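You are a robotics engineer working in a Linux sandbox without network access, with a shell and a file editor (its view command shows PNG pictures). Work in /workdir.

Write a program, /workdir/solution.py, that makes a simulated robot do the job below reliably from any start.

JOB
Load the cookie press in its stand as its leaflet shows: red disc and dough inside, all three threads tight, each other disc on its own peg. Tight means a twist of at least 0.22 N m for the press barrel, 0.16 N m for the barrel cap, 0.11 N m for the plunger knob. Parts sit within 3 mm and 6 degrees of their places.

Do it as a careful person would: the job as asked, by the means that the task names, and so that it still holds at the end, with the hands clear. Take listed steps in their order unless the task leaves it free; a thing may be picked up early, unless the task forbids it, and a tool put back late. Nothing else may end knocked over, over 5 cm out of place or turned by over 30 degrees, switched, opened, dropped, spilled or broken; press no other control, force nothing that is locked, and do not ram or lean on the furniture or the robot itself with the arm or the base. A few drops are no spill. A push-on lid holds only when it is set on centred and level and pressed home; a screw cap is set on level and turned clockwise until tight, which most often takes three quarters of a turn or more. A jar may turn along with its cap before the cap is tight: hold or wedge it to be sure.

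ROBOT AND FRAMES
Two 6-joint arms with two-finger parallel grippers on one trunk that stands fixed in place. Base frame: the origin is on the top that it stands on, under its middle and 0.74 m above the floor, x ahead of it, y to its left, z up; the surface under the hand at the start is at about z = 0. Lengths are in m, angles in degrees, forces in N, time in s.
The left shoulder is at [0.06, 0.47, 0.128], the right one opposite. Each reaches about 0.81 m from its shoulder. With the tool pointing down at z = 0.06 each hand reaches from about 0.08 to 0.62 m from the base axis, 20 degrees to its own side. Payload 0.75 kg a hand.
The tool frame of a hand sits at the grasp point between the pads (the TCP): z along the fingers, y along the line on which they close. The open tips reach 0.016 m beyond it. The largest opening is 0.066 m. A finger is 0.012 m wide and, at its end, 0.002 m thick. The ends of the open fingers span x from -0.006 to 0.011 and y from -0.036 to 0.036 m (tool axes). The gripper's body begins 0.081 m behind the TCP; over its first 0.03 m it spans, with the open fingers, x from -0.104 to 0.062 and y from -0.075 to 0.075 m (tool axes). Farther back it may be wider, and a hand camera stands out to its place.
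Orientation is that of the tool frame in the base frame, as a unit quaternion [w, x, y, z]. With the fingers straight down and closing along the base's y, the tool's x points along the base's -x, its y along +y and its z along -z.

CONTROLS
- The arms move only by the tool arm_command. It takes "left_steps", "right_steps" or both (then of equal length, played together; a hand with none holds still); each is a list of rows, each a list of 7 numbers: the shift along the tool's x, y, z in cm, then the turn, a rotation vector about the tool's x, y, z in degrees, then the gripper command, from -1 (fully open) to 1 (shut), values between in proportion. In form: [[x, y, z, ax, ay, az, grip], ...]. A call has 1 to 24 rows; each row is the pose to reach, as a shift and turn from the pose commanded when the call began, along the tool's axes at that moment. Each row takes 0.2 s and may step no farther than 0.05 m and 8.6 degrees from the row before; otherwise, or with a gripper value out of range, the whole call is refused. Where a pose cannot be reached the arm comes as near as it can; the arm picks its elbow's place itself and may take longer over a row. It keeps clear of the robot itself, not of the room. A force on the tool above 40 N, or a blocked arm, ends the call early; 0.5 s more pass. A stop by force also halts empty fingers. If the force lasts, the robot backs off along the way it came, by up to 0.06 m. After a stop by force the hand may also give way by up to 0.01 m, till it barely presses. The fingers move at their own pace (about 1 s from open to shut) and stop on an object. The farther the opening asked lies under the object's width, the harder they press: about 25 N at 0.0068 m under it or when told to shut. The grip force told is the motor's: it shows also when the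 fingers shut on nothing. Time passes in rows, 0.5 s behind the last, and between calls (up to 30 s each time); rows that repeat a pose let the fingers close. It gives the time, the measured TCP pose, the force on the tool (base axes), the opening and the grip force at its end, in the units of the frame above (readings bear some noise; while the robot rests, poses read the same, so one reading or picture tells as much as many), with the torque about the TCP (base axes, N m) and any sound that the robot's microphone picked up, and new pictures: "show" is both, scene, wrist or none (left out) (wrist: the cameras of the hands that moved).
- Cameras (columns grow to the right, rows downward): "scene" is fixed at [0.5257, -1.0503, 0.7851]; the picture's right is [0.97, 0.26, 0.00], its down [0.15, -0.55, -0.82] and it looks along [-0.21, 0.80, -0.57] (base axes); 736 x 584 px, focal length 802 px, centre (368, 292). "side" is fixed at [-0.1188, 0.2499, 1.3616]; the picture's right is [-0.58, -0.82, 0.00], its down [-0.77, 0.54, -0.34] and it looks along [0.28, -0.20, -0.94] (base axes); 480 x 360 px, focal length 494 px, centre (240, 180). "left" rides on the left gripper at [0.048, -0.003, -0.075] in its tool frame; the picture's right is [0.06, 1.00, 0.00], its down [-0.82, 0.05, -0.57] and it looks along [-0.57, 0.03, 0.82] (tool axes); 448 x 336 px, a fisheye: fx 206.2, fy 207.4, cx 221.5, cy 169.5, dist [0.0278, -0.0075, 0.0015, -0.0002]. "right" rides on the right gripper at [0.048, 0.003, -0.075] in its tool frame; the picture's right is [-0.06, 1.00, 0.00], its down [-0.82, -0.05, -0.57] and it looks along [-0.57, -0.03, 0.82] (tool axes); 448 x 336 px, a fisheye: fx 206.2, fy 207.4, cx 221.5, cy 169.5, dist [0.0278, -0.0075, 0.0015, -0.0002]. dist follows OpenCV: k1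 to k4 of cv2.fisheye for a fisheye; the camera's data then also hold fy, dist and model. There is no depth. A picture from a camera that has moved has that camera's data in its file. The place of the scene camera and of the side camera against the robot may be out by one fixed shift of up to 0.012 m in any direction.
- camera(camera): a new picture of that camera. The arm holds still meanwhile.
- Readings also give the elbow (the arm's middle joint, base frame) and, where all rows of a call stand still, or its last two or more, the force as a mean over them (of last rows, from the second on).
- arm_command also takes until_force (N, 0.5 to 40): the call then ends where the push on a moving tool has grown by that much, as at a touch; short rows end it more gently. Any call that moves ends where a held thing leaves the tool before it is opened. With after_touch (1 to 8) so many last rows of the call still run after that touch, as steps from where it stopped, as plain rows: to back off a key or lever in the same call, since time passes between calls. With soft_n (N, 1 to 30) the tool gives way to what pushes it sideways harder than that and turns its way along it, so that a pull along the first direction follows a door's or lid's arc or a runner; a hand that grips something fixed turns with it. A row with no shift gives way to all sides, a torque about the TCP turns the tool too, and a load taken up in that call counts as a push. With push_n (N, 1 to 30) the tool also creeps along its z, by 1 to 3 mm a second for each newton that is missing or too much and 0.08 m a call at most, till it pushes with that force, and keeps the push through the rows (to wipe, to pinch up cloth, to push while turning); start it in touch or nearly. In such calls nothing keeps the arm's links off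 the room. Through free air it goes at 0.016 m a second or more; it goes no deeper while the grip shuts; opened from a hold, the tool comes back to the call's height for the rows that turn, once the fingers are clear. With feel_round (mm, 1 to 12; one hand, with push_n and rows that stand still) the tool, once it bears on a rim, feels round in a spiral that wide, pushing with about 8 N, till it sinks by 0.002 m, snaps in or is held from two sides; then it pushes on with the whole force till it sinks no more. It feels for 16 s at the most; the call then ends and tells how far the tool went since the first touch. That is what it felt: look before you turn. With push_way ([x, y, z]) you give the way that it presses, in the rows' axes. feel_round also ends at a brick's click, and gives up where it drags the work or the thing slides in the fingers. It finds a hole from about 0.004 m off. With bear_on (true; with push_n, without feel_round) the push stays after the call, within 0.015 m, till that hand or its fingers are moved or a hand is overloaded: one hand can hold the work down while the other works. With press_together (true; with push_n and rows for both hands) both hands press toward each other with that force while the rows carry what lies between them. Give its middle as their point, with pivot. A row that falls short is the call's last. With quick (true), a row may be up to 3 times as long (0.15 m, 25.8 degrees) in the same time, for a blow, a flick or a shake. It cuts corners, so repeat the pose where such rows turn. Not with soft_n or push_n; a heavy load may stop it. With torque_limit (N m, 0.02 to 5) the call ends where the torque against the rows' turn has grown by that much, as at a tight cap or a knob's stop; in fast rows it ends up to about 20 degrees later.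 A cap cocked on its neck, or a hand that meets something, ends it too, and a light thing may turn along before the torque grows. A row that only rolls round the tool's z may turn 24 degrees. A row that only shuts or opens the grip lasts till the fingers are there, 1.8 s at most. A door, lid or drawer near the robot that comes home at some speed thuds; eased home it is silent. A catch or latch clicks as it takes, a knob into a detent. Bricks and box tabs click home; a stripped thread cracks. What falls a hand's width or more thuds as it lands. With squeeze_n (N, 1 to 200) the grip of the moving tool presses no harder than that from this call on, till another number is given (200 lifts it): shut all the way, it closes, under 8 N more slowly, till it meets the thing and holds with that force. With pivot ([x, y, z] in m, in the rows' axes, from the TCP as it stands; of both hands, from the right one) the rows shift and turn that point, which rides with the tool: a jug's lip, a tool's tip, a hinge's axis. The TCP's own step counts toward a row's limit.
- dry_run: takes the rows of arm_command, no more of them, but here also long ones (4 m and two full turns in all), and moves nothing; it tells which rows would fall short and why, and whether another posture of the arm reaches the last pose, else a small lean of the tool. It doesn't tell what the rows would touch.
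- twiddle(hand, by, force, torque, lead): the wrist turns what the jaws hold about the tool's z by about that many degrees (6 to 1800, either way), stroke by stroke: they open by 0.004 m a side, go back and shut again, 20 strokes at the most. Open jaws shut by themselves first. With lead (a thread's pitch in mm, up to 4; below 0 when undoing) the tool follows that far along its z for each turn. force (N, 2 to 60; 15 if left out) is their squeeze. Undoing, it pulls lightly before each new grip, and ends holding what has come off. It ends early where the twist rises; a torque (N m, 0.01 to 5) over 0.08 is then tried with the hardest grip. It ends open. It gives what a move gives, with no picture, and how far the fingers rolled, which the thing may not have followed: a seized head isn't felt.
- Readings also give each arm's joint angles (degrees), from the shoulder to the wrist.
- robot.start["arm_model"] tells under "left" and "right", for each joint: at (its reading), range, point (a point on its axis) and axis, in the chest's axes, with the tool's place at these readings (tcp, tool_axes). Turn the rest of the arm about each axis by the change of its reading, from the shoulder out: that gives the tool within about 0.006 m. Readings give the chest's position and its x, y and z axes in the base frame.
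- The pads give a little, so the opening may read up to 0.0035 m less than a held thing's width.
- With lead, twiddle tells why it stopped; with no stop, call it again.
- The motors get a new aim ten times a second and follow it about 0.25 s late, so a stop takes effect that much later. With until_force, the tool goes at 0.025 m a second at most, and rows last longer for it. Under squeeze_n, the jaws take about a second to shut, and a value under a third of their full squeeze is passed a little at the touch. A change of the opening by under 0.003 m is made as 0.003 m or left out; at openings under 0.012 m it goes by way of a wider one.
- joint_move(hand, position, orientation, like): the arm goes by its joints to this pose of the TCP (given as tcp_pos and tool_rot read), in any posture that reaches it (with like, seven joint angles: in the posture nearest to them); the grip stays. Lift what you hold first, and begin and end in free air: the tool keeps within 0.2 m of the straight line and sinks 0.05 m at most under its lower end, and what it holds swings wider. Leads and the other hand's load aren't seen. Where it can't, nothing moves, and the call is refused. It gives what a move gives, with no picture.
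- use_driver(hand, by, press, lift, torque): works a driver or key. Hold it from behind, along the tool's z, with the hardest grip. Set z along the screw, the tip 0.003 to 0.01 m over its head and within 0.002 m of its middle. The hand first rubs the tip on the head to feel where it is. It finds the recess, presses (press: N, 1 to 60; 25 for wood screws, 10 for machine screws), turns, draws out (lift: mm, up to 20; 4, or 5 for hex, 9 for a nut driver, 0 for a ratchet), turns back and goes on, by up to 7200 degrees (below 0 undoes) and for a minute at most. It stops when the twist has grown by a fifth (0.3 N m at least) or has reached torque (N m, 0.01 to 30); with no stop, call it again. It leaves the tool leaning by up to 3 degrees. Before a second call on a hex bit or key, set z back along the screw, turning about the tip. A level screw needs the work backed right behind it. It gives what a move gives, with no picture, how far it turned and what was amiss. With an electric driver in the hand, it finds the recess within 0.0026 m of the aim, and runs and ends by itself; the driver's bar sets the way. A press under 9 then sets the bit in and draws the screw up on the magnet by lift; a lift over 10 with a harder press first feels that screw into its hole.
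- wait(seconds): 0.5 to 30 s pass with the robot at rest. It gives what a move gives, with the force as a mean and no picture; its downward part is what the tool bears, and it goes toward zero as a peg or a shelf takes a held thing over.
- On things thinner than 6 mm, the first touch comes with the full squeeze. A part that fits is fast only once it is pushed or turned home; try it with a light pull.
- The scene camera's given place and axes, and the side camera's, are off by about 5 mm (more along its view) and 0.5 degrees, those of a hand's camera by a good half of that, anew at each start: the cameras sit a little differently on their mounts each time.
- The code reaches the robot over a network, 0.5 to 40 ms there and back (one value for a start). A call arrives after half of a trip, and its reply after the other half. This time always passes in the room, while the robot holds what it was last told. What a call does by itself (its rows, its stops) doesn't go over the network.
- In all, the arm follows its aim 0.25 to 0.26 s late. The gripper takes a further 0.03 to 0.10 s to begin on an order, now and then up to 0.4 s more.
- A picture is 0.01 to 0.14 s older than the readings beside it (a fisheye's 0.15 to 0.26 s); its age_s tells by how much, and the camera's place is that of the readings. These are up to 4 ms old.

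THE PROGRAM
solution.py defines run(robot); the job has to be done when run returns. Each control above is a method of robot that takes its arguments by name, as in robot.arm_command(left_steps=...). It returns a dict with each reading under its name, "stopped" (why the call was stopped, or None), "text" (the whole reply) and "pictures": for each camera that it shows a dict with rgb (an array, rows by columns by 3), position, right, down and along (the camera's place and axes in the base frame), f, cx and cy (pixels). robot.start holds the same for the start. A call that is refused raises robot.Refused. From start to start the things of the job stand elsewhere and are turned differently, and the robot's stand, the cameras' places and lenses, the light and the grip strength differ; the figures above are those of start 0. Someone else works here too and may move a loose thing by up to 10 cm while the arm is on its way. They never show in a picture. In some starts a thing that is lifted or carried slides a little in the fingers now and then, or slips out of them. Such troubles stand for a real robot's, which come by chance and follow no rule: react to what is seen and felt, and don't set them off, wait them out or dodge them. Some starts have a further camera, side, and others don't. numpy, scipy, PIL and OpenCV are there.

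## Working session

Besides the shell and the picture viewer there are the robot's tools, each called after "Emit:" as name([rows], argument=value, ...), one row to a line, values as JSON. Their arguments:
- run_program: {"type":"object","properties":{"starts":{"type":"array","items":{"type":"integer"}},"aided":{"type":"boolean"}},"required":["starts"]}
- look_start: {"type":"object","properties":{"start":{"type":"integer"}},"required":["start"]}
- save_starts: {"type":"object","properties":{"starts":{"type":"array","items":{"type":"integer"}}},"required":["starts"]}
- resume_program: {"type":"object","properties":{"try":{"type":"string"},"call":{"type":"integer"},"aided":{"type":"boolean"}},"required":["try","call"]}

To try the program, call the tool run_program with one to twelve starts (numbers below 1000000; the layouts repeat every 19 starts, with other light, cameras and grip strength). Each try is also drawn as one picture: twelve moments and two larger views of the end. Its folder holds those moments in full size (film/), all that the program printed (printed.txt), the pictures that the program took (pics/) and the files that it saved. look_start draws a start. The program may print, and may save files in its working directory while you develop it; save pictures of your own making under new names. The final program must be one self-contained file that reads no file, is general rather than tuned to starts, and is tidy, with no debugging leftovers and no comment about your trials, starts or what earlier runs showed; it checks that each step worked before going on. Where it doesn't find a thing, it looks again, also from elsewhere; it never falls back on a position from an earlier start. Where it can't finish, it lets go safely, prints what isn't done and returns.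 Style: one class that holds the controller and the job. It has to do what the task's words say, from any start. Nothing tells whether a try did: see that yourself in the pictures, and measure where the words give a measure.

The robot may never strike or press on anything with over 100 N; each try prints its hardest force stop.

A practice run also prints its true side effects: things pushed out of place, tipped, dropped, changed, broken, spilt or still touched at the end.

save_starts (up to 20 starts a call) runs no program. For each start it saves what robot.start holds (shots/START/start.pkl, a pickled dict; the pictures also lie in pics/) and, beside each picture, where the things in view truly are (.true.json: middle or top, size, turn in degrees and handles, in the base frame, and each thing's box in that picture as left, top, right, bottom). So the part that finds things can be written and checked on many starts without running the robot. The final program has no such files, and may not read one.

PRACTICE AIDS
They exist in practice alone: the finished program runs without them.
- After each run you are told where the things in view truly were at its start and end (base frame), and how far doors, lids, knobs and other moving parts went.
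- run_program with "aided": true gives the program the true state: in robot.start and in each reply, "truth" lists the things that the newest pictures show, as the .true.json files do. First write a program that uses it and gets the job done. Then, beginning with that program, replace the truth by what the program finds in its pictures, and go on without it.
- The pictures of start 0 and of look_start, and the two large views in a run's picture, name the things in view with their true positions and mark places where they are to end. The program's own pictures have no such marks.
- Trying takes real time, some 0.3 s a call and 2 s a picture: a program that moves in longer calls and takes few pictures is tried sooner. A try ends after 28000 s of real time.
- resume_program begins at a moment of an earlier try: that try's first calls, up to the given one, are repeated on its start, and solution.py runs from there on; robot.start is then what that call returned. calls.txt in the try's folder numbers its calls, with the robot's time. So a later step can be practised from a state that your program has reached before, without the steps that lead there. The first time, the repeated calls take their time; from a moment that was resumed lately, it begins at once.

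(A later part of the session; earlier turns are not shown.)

```bash
cd /workdir && cat devbase.py lib2.py t36.py t23.py t39.py t43.py; ls runs | tail -30; ls /tmp/ds_*
```

```text
import pickle, time, traceback, copy, sys
np.set_printoptions(suppress=True, linewidth=200, precision=2)
class Spy:
    """logs calls"""
    def __init__(s, robot):
        s._r=robot; s.start=robot.start; s.Refused=robot.Refused; s.n=0; s.log=[]; s.truth={}
        for t in robot.start.get('truth') or []: s.truth[t['name']]=t
    def __getattr__(s, name):
        f=getattr(s._r,name)
        def g(**k):
            try: o=f(**k)
            except s.Refused as e:
                print('REFUSED',name,e,{a:np.round(b,3).tolist() for a,b in k.items() if a in('position','like')}); raise
            s.n+=1
            for t in o.get('truth') or []: s.truth[t['name']]=t
            s.log.append((s.n,name,k,{a:b for a,b in o.items() if a not in('pictures','truth')}))
            extra=[l for l in o['text'].split('\n') if not l.startswith(('t:','left_','right_','chest','taken')) and 'joints allow' not in l]
            if extra and name!='dry_run': print(f'   [{s.n} {name} t={o.get("t")}]',' | '.join(extra)[:400])
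            return o
        return g
class Dev(CookiePressLoader):
    def __init__(s, robot):
        s.views=[]
        super().__init__(Spy(robot))
    def look(s, arm, *a, **k):
        v=super().look(arm,*a,**k); v.n=s.robot.n; v.held=arm.held; v.grasp=arm.grasp; v.gap=arm.gap
        d=dict(vars(v)); d['arm']=arm.name; d['rgb']=np.clip(v.rgb,0,255).astype(np.uint8); d['free']=v.free.astype(np.uint8); d['truth']=dict(s.robot.truth); d['stand']=s.stand; d['places']=dict(s.places); d['t']=s.reply['t']
        s.views.append(d)
        return v
    def dump(s):
        import gzip
        with gzip.open('dev.pkl.gz','wb',compresslevel=1) as f: pickle.dump(dict(views=s.views,log=s.robot.log,start={k:v for k,v in s.robot.start.items() if k!='pictures'},arms=s.arms),f)
    def checkpoint(s,tag):
        d={k:v for k,v in vars(s).items() if k not in('robot','views')}
        for a in s.arms: a.view=None
        pickle.dump((d,s.robot.n,s.robot.truth),open(f'ck_{tag}.pkl','wb')); print(f'== checkpoint {tag} call {s.robot.n} t={s.reply["t"]}')
    @classmethod
    def restore(cls,robot,path):
        s=cls.__new__(cls); d,n,truth=pickle.load(open(path,'rb')); vars(s).update(d); s.robot=Spy(robot); s.robot.n=n; s.robot.truth=truth; s.views=[]
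        return s
    NAMES=dict(stand='press stand',ring='nose ring',barrel='press barrel',dough='chilled dough log',plunger='press plunger',cap='barrel cap',knob='plunger knob',leaflet='press leaflet',red='red disc',blue='blue disc',green='green disc',yellow='yellow disc',saucer='white saucer',drainer='ribbed drainer')
    def true(s,name): return s.robot.truth.get(s.NAMES[name])
    def true_frame(s,name):
        t=s.true(name)
        if t is None: return None
        R=turn_z(t['yaw']*DEG)@turn_y(t['tilt']*DEG) if t['tilt']>45 else turn_z(t['yaw']*DEG)
        return pose(np.array(t['centre'])-R[:,2]*PARTS[name].height/2,R)
    def cheat(s):
        for n in PARTS:
            f=s.true_frame(n)
            if f is not None: s.places[n]=f
        t=s.true('leaflet')
        if t: s.leaflet=on_table(t['centre'][0],t['centre'][1],(t['yaw']+90)*DEG)@on_table(-0.0965,0)
    def tell(s,*names,cam='scene'):
        s.robot.camera(camera=cam)
        for n in names:
            t=s.true(n); print('   truth',n,{k:v for k,v in t.items() if k not in('name','box','size')})
    def say(s,arm,tag=''):
        r=s.reply; T=s.tool(arm)
        print(f'{tag} [{s.robot.n}] t={r["t"]} tcp {(T[:3,3]*1000).round(1)} z-axis {(T[:2,2]/DEG).round(1)} F {r[arm.name+"_wrist_force"]} M {r[arm.name+"_wrist_torque"]} gap {arm.gap*1000:.1f} gf {r[arm.name+"_gripper_force"]} stop {r["stopped"]}')
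import gzip,pickle,sys,glob,numpy as np,cv2
from core import *
np.set_printoptions(suppress=True, linewidth=200, precision=2)
def rundir(n): return glob.glob(f'runs/{int(n):03d}_*')[0]
def loadrun(n):
    d=pickle.load(gzip.open(rundir(n)+'/dev.pkl.gz'))
    V=[]
    for v in d['views']:
        v=SimpleNamespace(**v); v.rgb=v.rgb.astype(np.float32); v.free=v.free.astype(np.float32); V.append(v)
    d['views']=V; return d
def sheet(ims,cols,out='v/a.png'):
    h=max(i.shape[0] for i in ims);w=max(i.shape[1] for i in ims); W=np.zeros((h*((len(ims)+cols-1)//cols),w*cols,3),np.uint8)
    for k,im in enumerate(ims): W[k//cols*h:k//cols*h+im.shape[0],k%cols*w:k%cols*w+im.shape[1]]=np.clip(im,0,255)
    cv2.imwrite(out,W[:,:,::-1])
def crop(v,P,half=60,scale=4,draw=None,label=None,gain=1):
    """zoomed crop round point P, upright; draw: list of (points,colour)"""
    c=project(v,np.array(P,float)); M=np.array([[-scale,0,scale*(c[0]+half)],[0,-scale,scale*(c[1]+half)]],float)
    im=cv2.warpAffine(np.clip(v.rgb*gain,0,255).astype(np.uint8),M,(int(2*half*scale),)*2,flags=cv2.INTER_CUBIC)
    for pts,col in draw or []:
        if len(pts):
            for p in project(v,np.array(pts))@M[:,:2].T+M[:,2]: cv2.circle(im,(int(p[0]*16),int(p[1]*16)),14,col,-1,cv2.LINE_AA,4)
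    if label: cv2.putText(im,str(label),(3,14),0,.5,(255,255,0),1,cv2.LINE_AA)
    return im
def load(run,start):
    d=pickle.load(gzip.open(f'runs/{int(run):03d}_start{start}/dev.pkl.gz')); V=[]
    for v in d['views']:
        v=SimpleNamespace(**v); v.rgb=v.rgb.astype(np.float32); v.free=v.free.astype(np.float32); V.append(v)
    d['views']=V; return d
NAMES=dict(stand='press stand',ring='nose ring',barrel='press barrel',dough='chilled dough log',plunger='press plunger',cap='barrel cap',knob='plunger knob',leaflet='press leaflet',red='red disc',blue='blue disc',green='green disc',yellow='yellow disc',saucer='white saucer',drainer='ribbed drainer')
from lib2 import *
import os
def dataset(runs):
    """tagged views, cached"""
    out=[]
    for f in sorted(sum([glob.glob(f'runs/{r:03d}_start*/dev.pkl.gz') for r in runs],[])):
        run,start=f.split('/')[1].split('_start'); seen=set()
        for v in load(run,start)['views']:
            tag=getattr(v,'tag',None)
            if tag!='held' and tag not in PARTS: continue
            v.name=v.held if tag=='held' else tag; v.id=f'{int(run)}.{start}.{v.n}'
            F=v.places[v.name]; key=(tag,v.name,tuple((v.pose[:3,3]*150).round()),tuple((v.pose[:3,2]*10).round()))
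            if key in seen: continue
            seen.add(key)
            on=(np.abs(apply(inverse(v.stand),F[:3,3])[:2])<STAND_HALF).all()
            v.kind='held' if tag=='held' else 'seated' if on else 'loose'
            v.rgb=v.rgb.astype(np.uint8); v.free=v.free.astype(np.uint8); v.truth={k:t for k,t in v.truth.items() if k in (NAMES[v.name],'press stand')}
            out.append(v)
    return out
def get(name,kind=None):
    D=pickle.load(open(f'/tmp/ds_{name}.pkl','rb'))
    for v in D: v.rgb=v.rgb.astype(np.float32); v.free=v.free.astype(np.float32)
    return [v for v in D if kind in (None,v.kind)]
if __name__=='__main__':
    D=dataset(list(map(int,sys.argv[1:])))
    for n in PARTS:
        x=[v for v in D if v.name==n]; pickle.dump(x,open(f'/tmp/ds_{n}.pkl','wb')); print(n,{k:sum(v.kind==k for v in x) for k in('loose','held','seated')})
from lib2 import *
def show(run,start,ns,half=75,scale=3,cols=3):
    d=load(run,start); ims=[]
    for v in d['views']:
        if v.n in ns:
            n=v.held if getattr(v,'tag',None)=='held' else getattr(v,'tag',None)
            if n not in PARTS: ims.append(cv2.resize(np.rot90(v.rgb,2),None,fx=1,fy=1)); continue
            F=v.seen if v.seen is not None else v.places[n]
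            C=part_shape(n)(apply(inverse(F),v.pose[:3,3])); w=SimpleNamespace(**vars(v)); w.rgb=v.rgb*(.75+.25*v.free[...,None])
            ims.append(crop(w,middle(n,F),half*(1.6 if v.tag=='held' else 1),scale/(1.6 if v.tag=='held' else 1),draw=[(apply(F,c.points),(0,255,0)) for c in C if len(c.points)],label=f'{v.n} {n}',gain=1.2))
    sheet(ims,cols)
if __name__=='__main__': show(sys.argv[1],sys.argv[2],list(map(int,sys.argv[3:])))
from t38 import *
rng=np.random.default_rng(0)
def true_tilt(v): t=v.truth[NAMES[v.name]]['tilt']; return min(t,180-t)
def shape_of(v): return held_dough_shape(v.grasp[1,:3],v.gap) if (v.name,v.kind)==('dough','held') else part_shape(v.name)
def refit(v,F=None):
    if v.kind=='held': fits=[fit([v],shape_of(v),v.tool@v.grasp if F is None else F,GRIPPED,r,v.tool@pose(PAD)) for r in ((6,3,2.5),(24,14,8,4,2.5))]
    else: fits=[fit([v],shape_of(v),v.places[v.name] if F is None else F,LOOSE if v.kind=='loose' else (.002,.002,.002,.01,.01,1e-4),r) for r in ((5,2.5,2.5),(14,8,4,2.5,2.5))]
    return max(fits,key=lambda e:e.support)
if __name__=='__main__':
  for name in sys.argv[1:]:
    D=get(name)
    for kind in('loose','held','seated'):
        X=[v for v in D if v.kind==kind]
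        if len(X)>16: X=pick(D,kind,16)
        R=[refit(v) for v in X]; print(name,kind,'share',sorted(round(r.share*100) for r in R))
        if kind=='loose':
            N=[refit(v,shifted(v.places[name],turn_z(a)@(0.075,0,0))) for v in X for a in rng.uniform(0,6.3,3)]
            print('    absent',sorted(round(r.share*100) for r in N if r.visible>30)[-10:])
        if kind=='held': print('    tilt-true',[round(min(tilt(r.pose),np.pi-tilt(r.pose))/DEG-true_tilt(v)) for v,r in zip(X,R)])
from lib2 import *
import time
def survey_views(run,start):
    d=load(run,start); V=[v for v in d['views'] if not getattr(v,'places',None)]
    return d,V[-12:]
if __name__=='__main__':
  for a in sys.argv[1:]:
    run,start=a.split('.'); d,V=survey_views(run,start); c=CookiePressLoader.__new__(CookiePressLoader); c.places={}; c.placed=[]; c.lost=set(); T=V[-1].truth; t0=time.time()
    guesses = likely_poses(V, leaflet_shape, pose(), np.arange(-14, 15, 2) * DEG, LEAFLET_AREA, 0.004)
    c.leaflet = max([fit(V, leaflet_shape, g, (0.01, 0.02, 1e-4, 1e-4, 1e-4, 0.05)) for _, g in guesses], key=lambda e: e.support).pose
    out=[]
    for n in PARTS:
        ok=c.spot(V,n); e=(middle(n,c.places[n])-T[NAMES[n]]['centre'])*1e3 if ok else None
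        out.append(f'{n}:'+(f'{length(e[:2]):.0f}/{e[2]:.0f}' if ok else 'MISSING')+f'({c.merit:.2f})')
    print(a,' '.join(out),f'{time.time()-t0:.0f}s',flush=True)
033_start0
034_start0
035_start0
036_start0
037_start0
038_start0
039_start0
040_start0
041_start0
042_start1
042_start2
042_start3
042_start4
042_start5
042_start6
043_start0
044_start0
045_start0
046_start0
047_start0
048_start0
049_start0
050_start0
051_start0
052_start0
053_start0
054_start11
054_start7
054_start8
054_start9
/tmp/ds_barrel.pkl
/tmp/ds_blue.pkl
/tmp/ds_cap.pkl
/tmp/ds_dough.pkl
/tmp/ds_green.pkl
/tmp/ds_knob.pkl
/tmp/ds_plunger.pkl
/tmp/ds_red.pkl
/tmp/ds_ring.pkl
/tmp/ds_yellow.pkl
```

```bash
cd /workdir && cut -c1-210 runs/054_start9/log.txt | grep -v "stroke" | head -230
```

```text
== checkpoint cal call 72 t=75.5
 survey missing ['plunger'] ring:4 red:7 barrel:4 dough:3 cap:4 knob:6 blue:5 green:4 yellow:4
== checkpoint survey call 112 t=110.1
 plan ring 0.03 right lean 0
   [120] sight ring 0.63/120 0.63/120 err [ 3.7  0.4 -0. ] tilt 0.0
   [123] sight ring 0.54/120 0.54/120 err None tilt None
 plan ring 0.03 right lean 0
   [133] sight ring 0.63/120 0.63/120 err [ 3.9  0.1 -0. ] tilt 0.0
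   [137] sight ring 0.52/120 0.53/120 err None tilt None
 plan ring 0.03 right lean 0
   [147] sight ring 0.66/120 0.66/120 err [ 3.8  0.3 -0. ] tilt 0.0
   [151] sight ring 0.49/120 0.49/120 err None tilt None
 plan ring 0.03 right lean 0
   [164] sight ring 0.57/120 0.57/120 err [ 3.6  0.2 -0. ] tilt 0.0
   [168] sight ring 0.52/120 0.52/120 err None tilt None
 plan ring 0.03 right lean 0
   [178] sight ring 0.67/120 0.67/120 err [ 3.6  0.3 -0. ] tilt 0.0
   [181] sight ring 0.54/120 0.54/120 err None tilt None
 survey missing ['plunger'] ring:4 red:7 barrel:3 dough:4 cap:4 knob:6 blue:5 green:4 yellow:4
Trying again: the ring part could not be picked up.
 plan ring 0.03 right lean 0
   [234] sight ring 0.61/120 0.61/120 err [ 3.7  0.2 -0. ] tilt 0.0
   [238] sight ring 0.53/120 0.54/120 err None tilt None
 plan ring 0.03 right lean 0
   [248] sight ring 0.65/120 0.65/120 err [ 3.5  0.1 -0.1] tilt 0.0
   [251] sight ring 0.53/120 0.53/120 err None tilt None
 plan ring 0.03 right lean 0
   [261] sight ring 0.62/120 0.62/120 err [ 3.8  0.2 -0. ] tilt 0.0
   [264] sight ring 0.49/120 0.48/120 err None tilt None
 plan ring 0.03 right lean 0
   [274] sight ring 0.62/120 0.62/120 err [ 3.8  0.3 -0. ] tilt 0.0
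   [277] sight ring 0.56/120 0.55/120 err [ 3.6  0.2 -0.1] tilt 0.0
   [283] held ring 0.55/95 0.55/95 change [-1.1  0.5  1.4] 1.0 err [ 3.4  0.9 -1.8] foot 53.2 tilt 1.0 0 F [-0.9, 0.4, -1.5]
   [288] stand True 1.00/78 err [ 5.6 -3.2  1.1] 0.2
   [294] held ring 0.55/94 0.53/94 change [0. 0. 0.] 0.0 err [ 4.  -1.6 -1.7] foot 39.3 tilt 0.4 1 F [0.2, 0.3, 0.0]
   [294] moved? False 0.92/60 [-0.1  2.  -0.9]
   [302] held ring 0.57/94 0.60/94 change [-0.7 -0.2  0. ] 1.3 err [ 4.7 -0.5 -1.4] foot 22.6 tilt 1.4 1 F [-1.4, -2.8, 0.6]
   [307] stand True 0.82/145 err [ 5.2 -0.4  0.2] 0.2
   [307] sight ring 0.81/120 0.81/120 err [ 4.3 -1.4 -1.5] tilt 1.8
   [307] seated? ring True [-0.6 -1.1 -1.6]
  TRUTH ring [-0.3  0.1] z22 t0 y159
== checkpoint ring call 308 t=346.4
 plan red 0.03 right lean 0
   [317] sight red 1.00/61 1.00/61 err [ 1.1 -1.  -0.1] tilt 0.0
   [320] sight red 1.00/61 1.00/61 err [ 0.9 -0.8 -0.2] tilt 0.0
   [323] sight red 0.98/65 0.98/65 err [ 0.9 -0.8 -0.3] tilt 0.0
   [331] held red 1.00/51 1.00/51 change [-0.3  0.1  0. ] 1.9 err [ 1.1 -0.8  0.1] foot 60.1 tilt 1.6 0 F [-0.1, 0.4, -1.1]
   [336] stand True 0.95/38 err [ 5.1 -2.6  0.6] 0.2
   [336] sight ring 0.88/120 0.88/120 err [ 5.5 -2.7  0.4] tilt 0.0
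   [342] held red 0.98/52 0.98/52 change [ 0.2  0.3 -0.2] 0.2 err [ 4.6 -1.  -0.5] foot 54.5 tilt 0.6 2 F [0.4, 0.5, 1.4]
   [342] moved? False 0.95/62 [-0.   2.2 -0.5]
   [350] held red 1.00/51 1.00/51 change [-0.3  0.1 -0.2] 1.8 err [ 5.1 -0.3 -0.4] foot 42.6 tilt 1.6 2 F [-1.9, -3.1, 14.4]
   [356] stand True 0.95/90 err [ 5.3 -1.3  0.2] 0.2
   [356] seated? red True [1.25, 0.09, -0.01]
  TRUTH ring [0.6 1.1] z22 t0 y160 | red [1.6 1.2] z25 t0 y-41
== checkpoint red call 357 t=401.3
 plan barrel 0.27 left lean 75
   [367] sight barrel 1.00/84 1.00/84 err [ 3.8 -0.4  0.3] tilt 90.0
   [371] sight barrel 0.96/84 0.98/84 err [ 4.2 -0.2  0.1] tilt 90.0
   [378] held barrel 1.00/74 1.00/74 change [0.  0.8 1.2] 0.3 err [ 4.1  0.1 -1.7] foot 97.4 tilt 90.0 90 F [0.4, -1.5, -1.8]
   [383] stand True 0.95/42 err [ 3.9 -0.6 -0.1] 0.3
   [383] sight ring 0.91/120 0.92/120 err [ 2.4  0.1 -1.3] tilt 0.9
REFUSED joint_move it found no way there; nothing moved {'position': [0.305, -0.01, 0.227], 'like': [63.523, 4.851, 0.0, 115.355, 5.116, -17.419, -1.813]}
   [390] held barrel 0.99/75 0.99/75 change [-0.5  0.1  2.5] 0.4 err [ 4.6  0.  -0.6] foot 54.4 tilt 0.6 179 F [0.2, -0.7, 0.2]
   [390] moved? False 0.78/62 [ 1.2 -0.3  1.2]
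   [400] held barrel 1.00/74 1.00/74 change [-0.1  0.1  0.2] 1.6 err [ 4.9  0.1 -0.4] foot 30.6 tilt 0.3 180 F [-1.6, 3.9, 4.7]
   [403] stand True 0.88/73 err [ 5.7 -1.  -0.2] 0.2
   [404] sight ring 0.68/120 0.68/120 err [ 3.8 -2.6 -0.5] tilt 0.7
   [404] caught? False 0.27/76 1.00/75 [np.float64(37.7), np.float64(30.8)] barrel [1.7 0.2] z31 t180 y124
Trying again: the barrel's thread did not catch, so its other end goes down.
REFUSED joint_move it found no way there; nothing moved {'position': [0.299, 0.138, 0.185], 'like': [56.406, 0.335, 0.0, 99.392, -4.762, 65.167, -164.751]}
REFUSED joint_move it found no way there; nothing moved {'position': [0.313, 0.032, 0.167], 'like': [60.064, 4.884, 0.0, 108.36, -0.447, 19.996, -83.251]}
REFUSED joint_move it found no way there; nothing moved {'position': [0.313, 0.032, 0.167], 'like': [60.064, 4.884, 0.0, 108.36, -0.447, 19.996, -83.251]}
 plan barrel 0.18 left lean 75
   [421] sight barrel 1.00/84 1.00/84 err [3.3 0.1 0.4] tilt 90.0
   [425] sight barrel 1.00/84 1.00/84 err [3.3 0.  0.3] tilt 90.0
   [429] sight barrel 1.00/81 1.00/81 err [3.3 0.4 0.1] tilt 90.0
   [437] held barrel 1.00/73 1.00/74 change [-0.2  0.9  0.2] 0.2 err [ 3.7 -0.2 -0.6] foot 99.2 tilt 89.8 90 F [-0.3, -1.0, -2.1]
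   [442] stand True 0.95/46 err [ 4.1 -0.3  0.2] 0.2
   [442] sight ring 0.91/120 0.91/120 err [ 2.7 -0.2 -1. ] tilt 0.9
REFUSED joint_move it found no way there; nothing moved {'position': [0.303, -0.011, 0.227], 'like': [63.926, 4.941, 0.0, 115.08, 6.625, -17.143, -2.93]}
   [449] held barrel 0.99/75 0.99/75 change [-0.5  0.1  2.7] 2.8 err [ 4.8  0.5 -0.5] foot 53.6 tilt 2.8 3 F [0.3, -0.1, -0.2]
   [449] moved? False 0.79/64 [ 1.3 -0.6  0.8]
   [457] held barrel 1.00/75 1.00/75 change [ 0.4  0.1 -0.3] 1.9 err [ 5.3  0.6 -0.2] foot 34.8 tilt 0.3 0 F [-0.7, 4.8, 13.0]
   [460] stand True 0.85/78 err [ 5.4 -0.7  0. ] 0.1
   [461] sight ring 0.72/120 0.39/120 err [ 4.  -2.3 -0.2] tilt 1.0
   [461] caught? True 1.00/76 0.21/73 [np.float64(36.5), np.float64(32.4)] barrel [0.7 0.1] z35 t0 y131
   [468] stand True 0.83/106 err [ 3.8 -0.6  0.3] 0.1
   [468] sight barrel 1.00/69 1.00/69 err [ 4.  -1.1 -2.3] tilt 0.7
   [468] seated? barrel True [ 0.9  1.  -2.6]
  TRUTH ring [0.7 0.1] z22 t0 y158 | red [-0.4  1. ] z25 t0 y-48 | barrel [0.7 0.1] z36 t0 y131
== checkpoint barrel call 469 t=554.3
   [476] stand True 0.85/74 err [ 4.5 -0.3  0.1] 0.3
   [476] sight barrel 1.00/76 1.00/76 err [ 3.5  1.1 -0.5] tilt 0.5
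   [488] sight barrel 0.95/21 1.00/21 err [ 6.3 -0.   0.1] tilt 0.1
   [501] sight barrel 1.00/24 1.00/24 err [ 6.4 -0.7  1.1] tilt 0.0
   [517] sight barrel 1.00/25 1.00/25 err [ 6.5 -1.4  1.3] tilt 0.1
   [532] sight barrel 1.00/24 1.00/24 err [ 6.6 -0.5  1.4] tilt 0.1
   [545] sight barrel 1.00/24 1.00/24 err [ 6.3 -0.6  0.6] tilt 0.1
   [558] sight barrel 1.00/24 1.00/24 err [ 6.4 -0.6  0.8] tilt 0.1
   [572] sight barrel 1.00/25 1.00/25 err [ 6.4 -0.5  0.9] tilt 0.1
   [578 arm_command t=711.4] stopped in row 3 (right hand): the torque grew by the amount asked; the commanded pose is now the measured one
   [585] sight barrel 1.00/24 1.00/24 err [ 6.  -1.1  0.2] tilt 0.2
   [591 arm_command t=726.4] stopped in row 3 (right hand): the torque grew by the amount asked; the commanded pose is now the measured one
  TRUTH ring [0.7 0.1] z22 t0 y155 | red [-0.4  1. ] z25 t0 y-51 | barrel [0.7 0.1] z31 t0 y-57
== checkpoint barrel_tight call 600 t=737.1
 plan dough 0.48 left lean 15
   [612] sight dough 1.00/76 1.00/76 err [ 3.2 -0.3 -0.1] tilt 0.0
   [615] sight dough 1.00/76 1.00/76 err [ 3.3 -0.  -0.1] tilt 0.0
   [621] held dough 0.92/59 0.92/59 change [-0.4  0.5 -0.6] 0.6 err [ 4.2 -0.2  0. ] foot 61.0 tilt 0.2 0 F [0.4, -0.3, -1.5]
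   [626] stand True 0.88/58 err [ 3.6 -1.1  0. ] 0.1
   [626] sight barrel 0.86/50 0.86/50 err [ 2.4 -0.9  0. ] tilt 0.1
   [632] held dough 0.33/61 0.54/64 change [0. 0. 0.] 0.0 err [ 3.7 -1.3  3.4] foot 143.4 tilt 0.3 0 F [1.9, -5.9, 0.8]
   [632] moved? False 0.91/68 [ 1.  -0.4 -0.1]
   [640] held dough 0.32/58 0.41/63 change [0. 0. 0.] 0.0 err [ 3.5 -0.7  3.6] foot 119.6 tilt 0.0 1 F [2.6, -5.5, 0.5]
   [648] stand True 0.89/72 err [ 5.2 -1.   0.2] 0.3
   [648] seated? dough True [0.11, 0.06, 0.45]
  TRUTH ring [0.7 0.1] z22 t0 y155 | red [-0.4  1. ] z25 t0 y-51 | barrel [0.7 0.1] z31 t0 y-57 | dough [ 1.8 -0.8] z31 t0 y-111
== checkpoint dough call 649 t=802.4
 survey missing ['plunger'] ring:4 red:5 barrel:4 dough:5 cap:4 knob:6 blue:5 green:5 yellow:5
 survey missing [] ring:4 red:5 barrel:4 dough:5 cap:7 knob:6 blue:6 green:2 yellow:1 plunger:8
 plan plunger 0.86 left lean 30
   [735] sight plunger 0.74/76 0.74/76 err [ 4.7 -0.8  0. ] tilt 0.0
   [739] sight plunger 0.85/78 0.85/78 err [ 4.9 -0.9  0. ] tilt 0.0
   [742] sight plunger 0.84/96 0.84/96 err [ 5.1 -0.7  0.1] tilt 0.0
   [749] held plunger 0.55/88 0.54/88 change [0. 0. 0.] 0.0 err [ 4.2 -1.9  0.2] foot 72.2 tilt 0.0 0 F [0.8, -0.5, -3.1]
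   [754] stand True 0.87/44 err [ 4.2 -1.  -0.5] 0.0
   [754] sight barrel 0.81/49 0.81/49 err [ 2.9 -0.9 -0.5] tilt 0.1
   [760] held plunger 0.60/88 0.57/88 change [2.1 0.5 0.4] 1.7 err [ 3.5 -1.5 -1.4] foot 141.6 tilt 1.8 0 F [3.0, -4.3, -0.1]
   [760] moved? False 0.91/88 [ 0.1 -1.3  0.2]
   [765] held plunger 0.66/88 0.67/88 change [ 4.5  0.1 -5.8] 3.0 err [1.6 3.8 2.3] foot 121.4 tilt 3.0 2 F [0.3, -0.7, 0.8]
   [772] stand True 0.86/88 err [ 4.3 -1.5  0.8] 0.1
   [772] sight plunger 0.85/96 0.72/96 err [ 3.9 -1.  -1. ] tilt 2.1
   [772] seated? plunger True [ 2.  -1.  -1.8]
  TRUTH ring [-0.3  0.1] z22 t0 y155 | red [-1.3  1. ] z25 t0 y-51 | barrel [-0.3  0.1] z31 t0 y-57 | dough [-0.1 -1.9] z31 t0 y-111 | plunger [0.7 0.1] z91 t0 y-18
== checkpoint plunger call 773 t=943.3
 plan cap 0.47 left lean 15
   [781] sight cap 1.00/88 1.00/88 err [ 4.6  0.2 -0.6] tilt 0.0
   [784] sight cap 0.95/92 0.95/92 err [ 4.6  0.5 -0.6] tilt 0.0
   [792] held cap 0.96/74 0.96/75 change [-0.2  0.4 -0.5] 0.4 err [3.5 0.4 0.5] foot 55.0 tilt 0.4 0 F [0.5, -0.7, -1.7]
   [797] stand False 0.95/22 err [ 4.3 -1.5  0.8] 0.1
Trying again: the stand is not to be seen.
 plan cap 0.5 left lean 15
   [855] sight cap 1.00/88 1.00/88 err [ 3.8  0.3 -0.6] tilt 0.0
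   [858] sight cap 1.00/92 0.99/92 err [ 4.2  0.6 -0.8] tilt 0.0
   [864] held cap 1.00/72 0.99/73 change [0.1 1.3 0.2] 0.5 err [ 3.9  0.5 -0.6] foot 56.9 tilt 0.8 0 F [0.7, -0.7, -2.9]
   [869] stand False 0.92/27 err [ 4.3 -1.5  0.8] 0.1
Trying again: the stand is not to be seen.
 plan cap 0.5 left lean 15
   [923] sight cap 1.00/88 1.00/88 err [ 4.5 -0.3 -0.6] tilt 0.0
   [926] sight cap 1.00/92 1.00/92 err [ 4.4  0.3 -0.8] tilt 0.0
   [936] held cap 0.96/72 0.96/72 change [-0.   0.8  0.5] 0.4 err [ 3.7 -0.  -0.4] foot 56.1 tilt 0.3 0 F [0.5, 0.2, -0.9]
   [941] stand False 0.98/24 err [ 4.3 -1.5  0.8] 0.1
Trying again: the stand is not to be seen.
 plan cap 0.5 left lean 15
   [1001] sight cap 1.00/91 1.00/91 err [ 4.  -0.  -0.6] tilt 0.0
   [1004] sight cap 1.00/88 1.00/88 err [ 4.1 -0.2 -0.7] tilt 0.0
   [1008] sight cap 1.00/92 1.00/92 err [ 4.4  0.3 -0.8] tilt 0.0
   [1015] held cap 1.00/75 1.00/75 change [0.2 0.8 0.3] 0.5 err [ 4.1  0.6 -0.3] foot 55.2 tilt 0.7 0 F [-0.3, 0.5, -1.7]
   [1020] stand False 0.98/22 err [ 4.3 -1.5  0.8] 0.1
Trying again: the stand is not to be seen.
 plan cap 0.5 left lean 15
   [1081] sight cap 1.00/92 1.00/92 err [ 3.9  0.1 -0.6] tilt 0.0
   [1084] sight cap 1.00/88 1.00/88 err [ 4.   0.1 -0.7] tilt 0.0
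   [1087] sight cap 0.99/92 0.99/92 err [ 4.   0.4 -0.8] tilt 0.0
   [1094] held cap 0.99/73 0.99/73 change [-0.3  1.2 -0.1] 0.6 err [ 4.3  0.2 -0.1] foot 55.4 tilt 0.4 0 F [0.0, -0.2, -1.8]
   [1099] stand False 0.93/22 err [ 4.3 -1.5  0.8] 0.1
Trying again: the stand is not to be seen.
 plan cap 0.5 left lean 15
   [1157] sight cap 1.00/92 1.00/92 err [ 4.3  0.1 -0.6] tilt 0.0
   [1160] sight cap 0.97/92 0.97/92 err [ 4.7  0.2 -0.8] tilt 0.0
   [1171] held cap 1.00/74 1.00/74 change [-0.   1.2  0.3] 0.5 err [ 4.2  0.3 -0.6] foot 55.9 tilt 0.4 0 F [0.4, -0.4, -2.0]
   [1176] stand False 0.98/23 err [ 4.3 -1.5  0.8] 0.1
Trying again: the stand is not to be seen.
 plan cap 0.5 left lean 15
   [1234] sight cap 1.00/88 1.00/88 err [ 3.6  0.2 -0.6] tilt 0.0
   [1237] sight cap 0.97/92 0.98/92 err [ 3.7  0.4 -0.8] tilt 0.0
   [1245] held cap 0.97/74 0.97/74 change [0.  0.9 0.2] 0.4 err [ 3.9  0.4 -0.9] foot 56.6 tilt 0.5 0 F [0.0, -0.1, -1.8]
   [1250] stand True 0.86/50 err [ 3.8 -1.3  0.1] 0.5
   [1250] sight barrel 0.82/49 0.82/49 err [ 2.3 -0.8  0.1] tilt 0.1
   [1256] held cap 0.99/75 0.99/75 change [-0.2  0.1  0.2] 0.1 err [ 3.6 -0.7 -1. ] foot 178.5 tilt 0.1 1 F [2.3, -4.8, 0.4]
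   [1256] moved? False 0.88/68 [0.8 1.5 0.5]
   [1264] held cap 0.96/75 0.96/74 change [-0.1 -0.  -0.2] 0.5 err [ 4.3 -0.3 -1.2] foot 152.3 tilt 0.2 0 F [1.8, -3.2, 4.9]
   [1267] held cap 0.93/74 0.95/74 change [-0.1  0.2  0. ] 0.1 err [ 4.2 -0.9 -1.9] foot 150.6 tilt 0.8 1 F [0.4, -1.8, 2.9]
   [1267] moved? False 0.85/64 [1.2 1.4 0.1]
   [1271] held cap 0.77/75 0.76/75 change [-0.1 -0.3  0.3] 0.6 err [ 4.7 -0.6 -1.3] foot 123.2 tilt 0.7 0 F [1.6, -4.2, 0.9]
   [1276] stand True 0.83/83 err [ 4.1 -1.2  0.8] 0.1
   [1276] sight cap 0.88/91 0.88/92 err [ 4.2 -2.  -1.9] tilt 0.6
   [1276] seated? cap True [ 1.1 -1.3 -3.1]
  TRUTH ring [-0.3  0.1] z22 t0 y155 | red [-1.3  1. ] z25 t0 y-51 | barrel [-0.3  0.1] z31 t0 y-57 | dough [-0.1 -1.9] z31 t0 y-110 | plunger [-0.3  0.1] z91 t0 y-17 | cap [-0.3  0.1] z124 t0 y-110
== checkpoint cap call 1277 t=1506.6
   [1284] stand True 0.82/72 err [ 4.8 -1.   0.6] 0.3
   [1284] sight cap 0.91/92 0.91/92 err [ 4.2 -1.  -0.8] tilt 0.2
   [1294] sight cap 0.83/88 0.82/88 err [ 4.8 -0.1 -0.7] tilt 0.1
   [1311] sight cap 0.79/88 0.81/88 err [ 5.6  0.1 -0.8] tilt 0.3
   [1322 arm_command t=1585.7] stopped in row 11 (right hand): the torque grew by the amount asked; the commanded pose is now the measured one
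   [1329] sight cap 0.86/88 0.86/88 err [ 4.9 -0.2 -1.1] tilt 0.3
   [1335 arm_command t=1603.9] stopped in row 3 (right hand): the torque grew by the amount asked; the commanded pose is now the measured one
  TRUTH ring [-0.2 -0.9] z22 t0 y159 | red [-1.3 -0. ] z25 t0 y-47 | barrel [-0.2 -0.9] z31 t0 y-53 | dough [-0.  -2.9] z31 t0 y-107 | plunger [-0.1 -1.9] z91 t0 y-14 | cap [-0.2 -0.9] z119 t0 y61
== checkpoint cap_tight call 1344 t=1614.4
 plan knob 0.51 left lean 20
   [1355] sight knob 0.54/50 0.84/51 err [ 4.2  0.4 -0.6] tilt 0.0
   [1360] sight knob 0.80/54 0.80/54 err [ 4.   0.3 -0.6] tilt 0.0
   [1364] sight knob 0.76/52 0.76/52 err [ 3.7  1.  -0.7] tilt 0.0
   [1371] held knob 0.95/41 0.95/41 change [-1.1  0.8 -0.1] 1.1 err [ 3.   1.3 -0.3] foot 55.2 tilt 1.5 0 F [-0.2, -0.5, -0.7]
   [1376] stand True 0.77/45 err [ 4.  -0.6 -0.6] 0.7
   [1376] sight cap 0.87/91 0.87/91 err [ 4.  -0.6 -3. ] tilt 0.4
   [1376] rod 0.75/12 [-0.   0.3  0. ] err [ 4.9 -0.3 -0.6]
   [1382] held knob 0.68/41 0.95/43 change [1.3 0.1 5.1] 1.6 err [ 3.5  0.2 -0.4] foot 188.1 tilt 1.7 0 F [2.3, -3.5, 1.3]
   [1382] moved? False 0.89/81 [ 0.2 -0.9  0.4]
   [1382] rod 1.00/12 [-0.7 -0.4 -0. ] err [ 4.2 -0.7 -0.6]
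   [1390] held knob 0.83/42 0.83/42 change [-0.2  0.1  0.1] 0.5 err [ 3.4  0.3 -0.1] foot 176.4 tilt 0.4 1 F [1.8, -3.9, 0.5]
   [1394] rod 0.89/12 [ 0.5  0.3 -0. ] err [  3.7  -0.4 -14.6]
   [1397] rod 0.75/12 [-1.5 -1.1  0. ] err [  2.2   0.5 -17.6]
   [1404] stand True 0.79/110 err [ 3.6 -1.4  0.3] 0.8
   [1404] sight knob 1.00/57 1.00/57 err [ 2.8 -1.3 -0.5] tilt 1.2
   [1404] seated? knob True [ 1.1 -0.3 -1.3]
  TRUTH ring [ 0.8 -0.9] z22 t0 y158 | red [-0.4  1. ] z25 t0 y-48 | barrel [ 0.8 -0.9] z31 t0 y-54 | dough [ 1.  -2.9] z31 t0 y-108 | plunger [0.7 0.1] z91 t0 y-14 | cap [ 0.8 -0.9] z119 t0 y60 | knob [0.7 0.1
== checkpoint knob call 1405 t=1691.5
   [1412] stand True 0.86/85 err [ 3.4 -1.4  0.3] 0.6
   [1412] sight cap 0.90/92 0.90/92 err [ 4.3 -2.  -2.3] tilt 0.4
   [1421] sight cap 0.77/51 0.77/51 err [ 6.1 -0.4 -0.7] tilt 0.2
   [1435] sight cap 0.85/46 0.85/46 err [ 5.8 -0.3 -0.7] tilt 0.0
   [1448] sight cap 0.87/46 0.87/46 err [ 5.4 -0.7 -0.7] tilt 0.1
   [1461] sight cap 0.76/46 0.76/46 err [ 4.9  0.  -0.6] tilt 0.1
   [1474] sight cap 0.84/47 0.86/47 err [ 5.4 -0.8 -0.9] tilt 0.1
   [1487] sight cap 0.85/46 0.85/46 err [ 5.3 -0.4 -0.4] tilt 0.1
   [1501] sight cap 0.77/47 0.77/47 err [ 4.9 -0.1 -0.7] tilt 0.1
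   [1514] sight cap 0.87/46 0.87/46 err [ 5.1 -0.4 -0.5] tilt 0.0
   [1527] sight cap 0.87/46 0.87/46 err [ 5.  -0.4 -0.7] tilt 0.0
```

```bash
cd /workdir && for n in ring red cap knob blue green yellow; do echo "== $n"; grep -h "held $n" runs/04[2-9]*/log.txt runs/05*/log.txt 2>/dev/null | sed -E 's/.*foot ([0-9.]+) tilt ([0-9.]+) ([0-9]+) F \[.*, ([-0-9.]+)\]/\1(\4)/' | awk -F'(' -v n=$n '{lim=(n=="ring")?30:(n=="red")?47:(n=="cap")?135:(n=="knob")?184:53; lo=(n=="cap"||n=="knob")?100:0; if($1<lim && $1>lo) printf "%s ",$0}'; echo; done; cut -c1-200 runs/054_start9/log.txt | tail -n +231 | grep -v stroke | tail -60
```

```text
== ring
21.7(0.0) 22.6(0.6) 
== red
42.4(1.5) 42.6(14.4) 
== cap
123.2(0.9) 
== knob
176.4(0.5) 
== blue
42.5(1.7) 
== green
43.7(1.2) 
== yellow
42.5(1.9) 
   [1501] sight cap 0.77/47 0.77/47 err [ 4.9 -0.1 -0.7] tilt 0.1
   [1514] sight cap 0.87/46 0.87/46 err [ 5.1 -0.4 -0.5] tilt 0.0
   [1527] sight cap 0.87/46 0.87/46 err [ 5.  -0.4 -0.7] tilt 0.0
   [1541] sight cap 0.87/46 0.87/46 err [ 5.7 -0.2 -0.7] tilt 0.0
   [1554] sight cap 0.83/46 0.83/46 err [ 5.7 -0.6 -0.7] tilt 0.1
   [1568] sight cap 0.82/46 0.82/46 err [ 5.8 -0.1 -0.6] tilt 0.0
   [1581] sight cap 0.86/46 0.86/46 err [ 5.5 -0.2 -0.5] tilt 0.2
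   [1594] sight cap 0.87/47 0.87/47 err [ 5.9 -0.3 -0.7] tilt 0.0
   [1610] sight cap 0.84/46 0.84/46 err [ 5.7 -0.7 -0.8] tilt 0.1
   [1624] sight cap 0.82/46 0.82/46 err [ 5.4 -0.6 -0.5] tilt 0.1
   [1637] sight cap 0.78/46 0.78/46 err [ 5.1 -0.6 -0.5] tilt 0.1
   [1652] sight cap 0.68/47 0.68/47 err [ 5.7 -0.  -0.6] tilt 0.1
   [1665] sight cap 0.85/46 0.85/46 err [ 5.8 -0.7 -0.7] tilt 0.1
   [1671 arm_command t=2111.6] stopped in row 7 (right hand): the torque grew by the amount asked; the commanded pose is now the measured one
   [1678] sight cap 0.70/46 0.70/46 err [ 5.1 -0.6 -0.4] tilt 0.1
   [1684 arm_command t=2128.3] stopped in row 4 (right hand): the torque grew by the amount asked; the commanded pose is now the measured one
  TRUTH ring [-0.1 -0.8] z22 t0 y155 | red [-1.2  0.2] z25 t0 y-50 | barrel [-0.1 -0.8] z31 t0 y-57 | dough [ 1.  -2.7] z31 t0 y-111 | plunger [-1.  -1.8] z91 t0 y-70 | cap [-0.1 -0.8] z119 t0 y58 | k
== checkpoint knob_tight call 1693 t=2140.5
 plan blue 0.62 right lean 0
   [1703] sight blue 1.00/61 1.00/61 err [ 1.2 -0.7 -0.1] tilt 0.0
   [1707] sight blue 1.00/61 1.00/61 err [ 1.3 -0.6 -0.1] tilt 0.0
   [1710] sight blue 0.98/65 0.98/65 err [ 1.  -0.6 -0.2] tilt 0.0
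   [1719] held blue 1.00/51 1.00/51 change [-0.3 -0.2  0.4] 1.5 err [ 1.2 -0.6 -0.4] foot 60.6 tilt 1.3 0 F [-0.3, 0.6, -1.7]
   [1722] stand True 0.96/74 err [ 2.  -1.2  0.2] 0.2
   [1726] held blue 0.96/52 0.96/52 change [-0.1 -0.8 -0.8] 0.7 err [ 3.8 -0.7 -0.4] foot 67.6 tilt 0.7 1 F [0.4, 1.5, 0.4]
   [1726] moved? False 0.95/72 [ 1.  -0.5 -0.2]
   [1730] held blue 1.00/48 1.00/48 change [-0.6 -0.1 -0. ] 0.5 err [ 3.3 -1.6 -0.5] foot 42.5 tilt 0.4 2 F [0.9, 0.1, 1.7]
   [1738] stand True 0.80/126 err [ 3.8 -1.9 -0.2] 0.1
   [1738] sight blue 0.94/70 0.96/69 err [ 4.4 -0.9 -0.9] tilt 3.9
   [1738] seated? blue True [-0.6  1.  -0.7]
  TRUTH ring [-0.1 -0.8] z22 t0 y155 | red [-1.2  0.2] z25 t0 y-50 | barrel [-0.1 -0.8] z31 t0 y-57 | dough [ 1.  -2.7] z31 t0 y-111 | plunger [-1.  -1.8] z91 t0 y-70 | cap [-0.1 -0.8] z119 t0 y58 | k
== checkpoint blue call 1739 t=2199.7
 plan green 0.92 right lean 0
   [1746] sight green 1.00/61 1.00/61 err [ 0.4 -2.  -0.1] tilt 0.0
   [1749] sight green 1.00/65 1.00/65 err [ 0.4 -2.2 -0.2] tilt 0.0
   [1756] held green 1.00/51 1.00/52 change [-0.3 -0.5 -0.1] 2.6 err [ 0.9 -2.1  0.4] foot 60.4 tilt 2.7 0 F [0.5, 0.1, -1.3]
   [1761] stand True 0.93/91 err [4.8 0.8 0.6] 0.2
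   [1767] held green 1.00/51 1.00/51 change [-1.7  0.3 -0.3] 1.0 err [3.7 0.2 0.1] foot 68.1 tilt 1.0 2 F [-0.7, -0.2, 1.5]
   [1767] moved? False 0.94/56 [-1.3 -1.4 -0.3]
   [1773] held green 1.00/49 0.98/50 change [-0.1 -0.4 -0.6] 2.2 err [4.3 1.1 0.7] foot 43.7 tilt 2.1 2 F [0.4, 0.4, 1.2]
   [1781] stand True 0.78/57 err [ 4.1 -0.9  0.1] 0.1
   [1781] sight green 0.96/68 0.93/69 err [ 4.8  1.  -1.4] tilt 4.4
   [1781] seated? green True [ 0.4  0.5 -1.4]
  TRUTH ring [-0.1 -0.8] z22 t0 y155 | red [-1.2  0.2] z25 t0 y-50 | barrel [-0.1 -0.8] z31 t0 y-57 | dough [ 1.  -2.7] z31 t0 y-111 | plunger [-1.  -1.8] z91 t0 y-70 | cap [-0.1 -0.8] z119 t0 y58 | k
== checkpoint green call 1782 t=2254.8
 plan yellow 0.04 right lean 0
   [1789] sight yellow 1.00/61 1.00/61 err [ 1.3 -2.5 -0.1] tilt 0.0
   [1792] sight yellow 1.00/65 1.00/65 err [ 1.1 -2.6 -0.3] tilt 0.0
   [1800] held yellow 1.00/51 1.00/51 change [-0.4 -0.6 -0.2] 1.9 err [ 1.6 -2.9 -0.7] foot 61.3 tilt 1.8 0 F [0.1, -0.2, -2.0]
   [1803] stand True 0.95/38 err [ 2.1 -2.3  0.2] 0.1
   [1807] held yellow 1.00/51 1.00/51 change [-0.1  0.8  0.3] 1.6 err [ 3.  -1.1 -1. ] foot 66.0 tilt 1.5 2 F [-0.7, 0.2, 0.2]
   [1807] moved? False 1.00/54 [0.4 1.4 0. ]
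   [1812] held yellow 1.00/51 1.00/51 change [-0.3 -0.2 -0.2] 0.7 err [ 3.4 -0.3 -0.5] foot 42.5 tilt 0.9 0 F [0.9, -0.5, 1.9]
   [1818] stand True 0.87/75 err [ 3.1 -1.2 -0.1] 0.1
   [1818] sight yellow 1.00/68 1.00/68 err [ 4.3  0.9 -1.3] tilt 4.1
   [1818] seated? yellow True [ 0.2 -0.2 -1.1]
  TRUTH ring [-0.1 -0.8] z22 t0 y155 | red [-1.2  0.2] z25 t0 y-50 | barrel [-0.1 -0.8] z31 t0 y-57 | dough [ 1.  -2.7] z31 t0 y-111 | plunger [-1.  -1.8] z91 t0 y-71 | cap [-0.1 -0.8] z119 t0 y58 | k
== checkpoint yellow call 1819 t=2297.2
The cookie press is loaded.
  TRUTH ring [-0.1 -0.8] z22 t0 y155 | red [-1.2  0.2] z25 t0 y-50 | barrel [-0.1 -0.8] z31 t0 y-57 | dough [ 1.  -2.7] z31 t0 y-111 | plunger [-1.  -1.8] z91 t0 y-71 | cap [-0.1 -0.8] z119 t0 y58 | k
```

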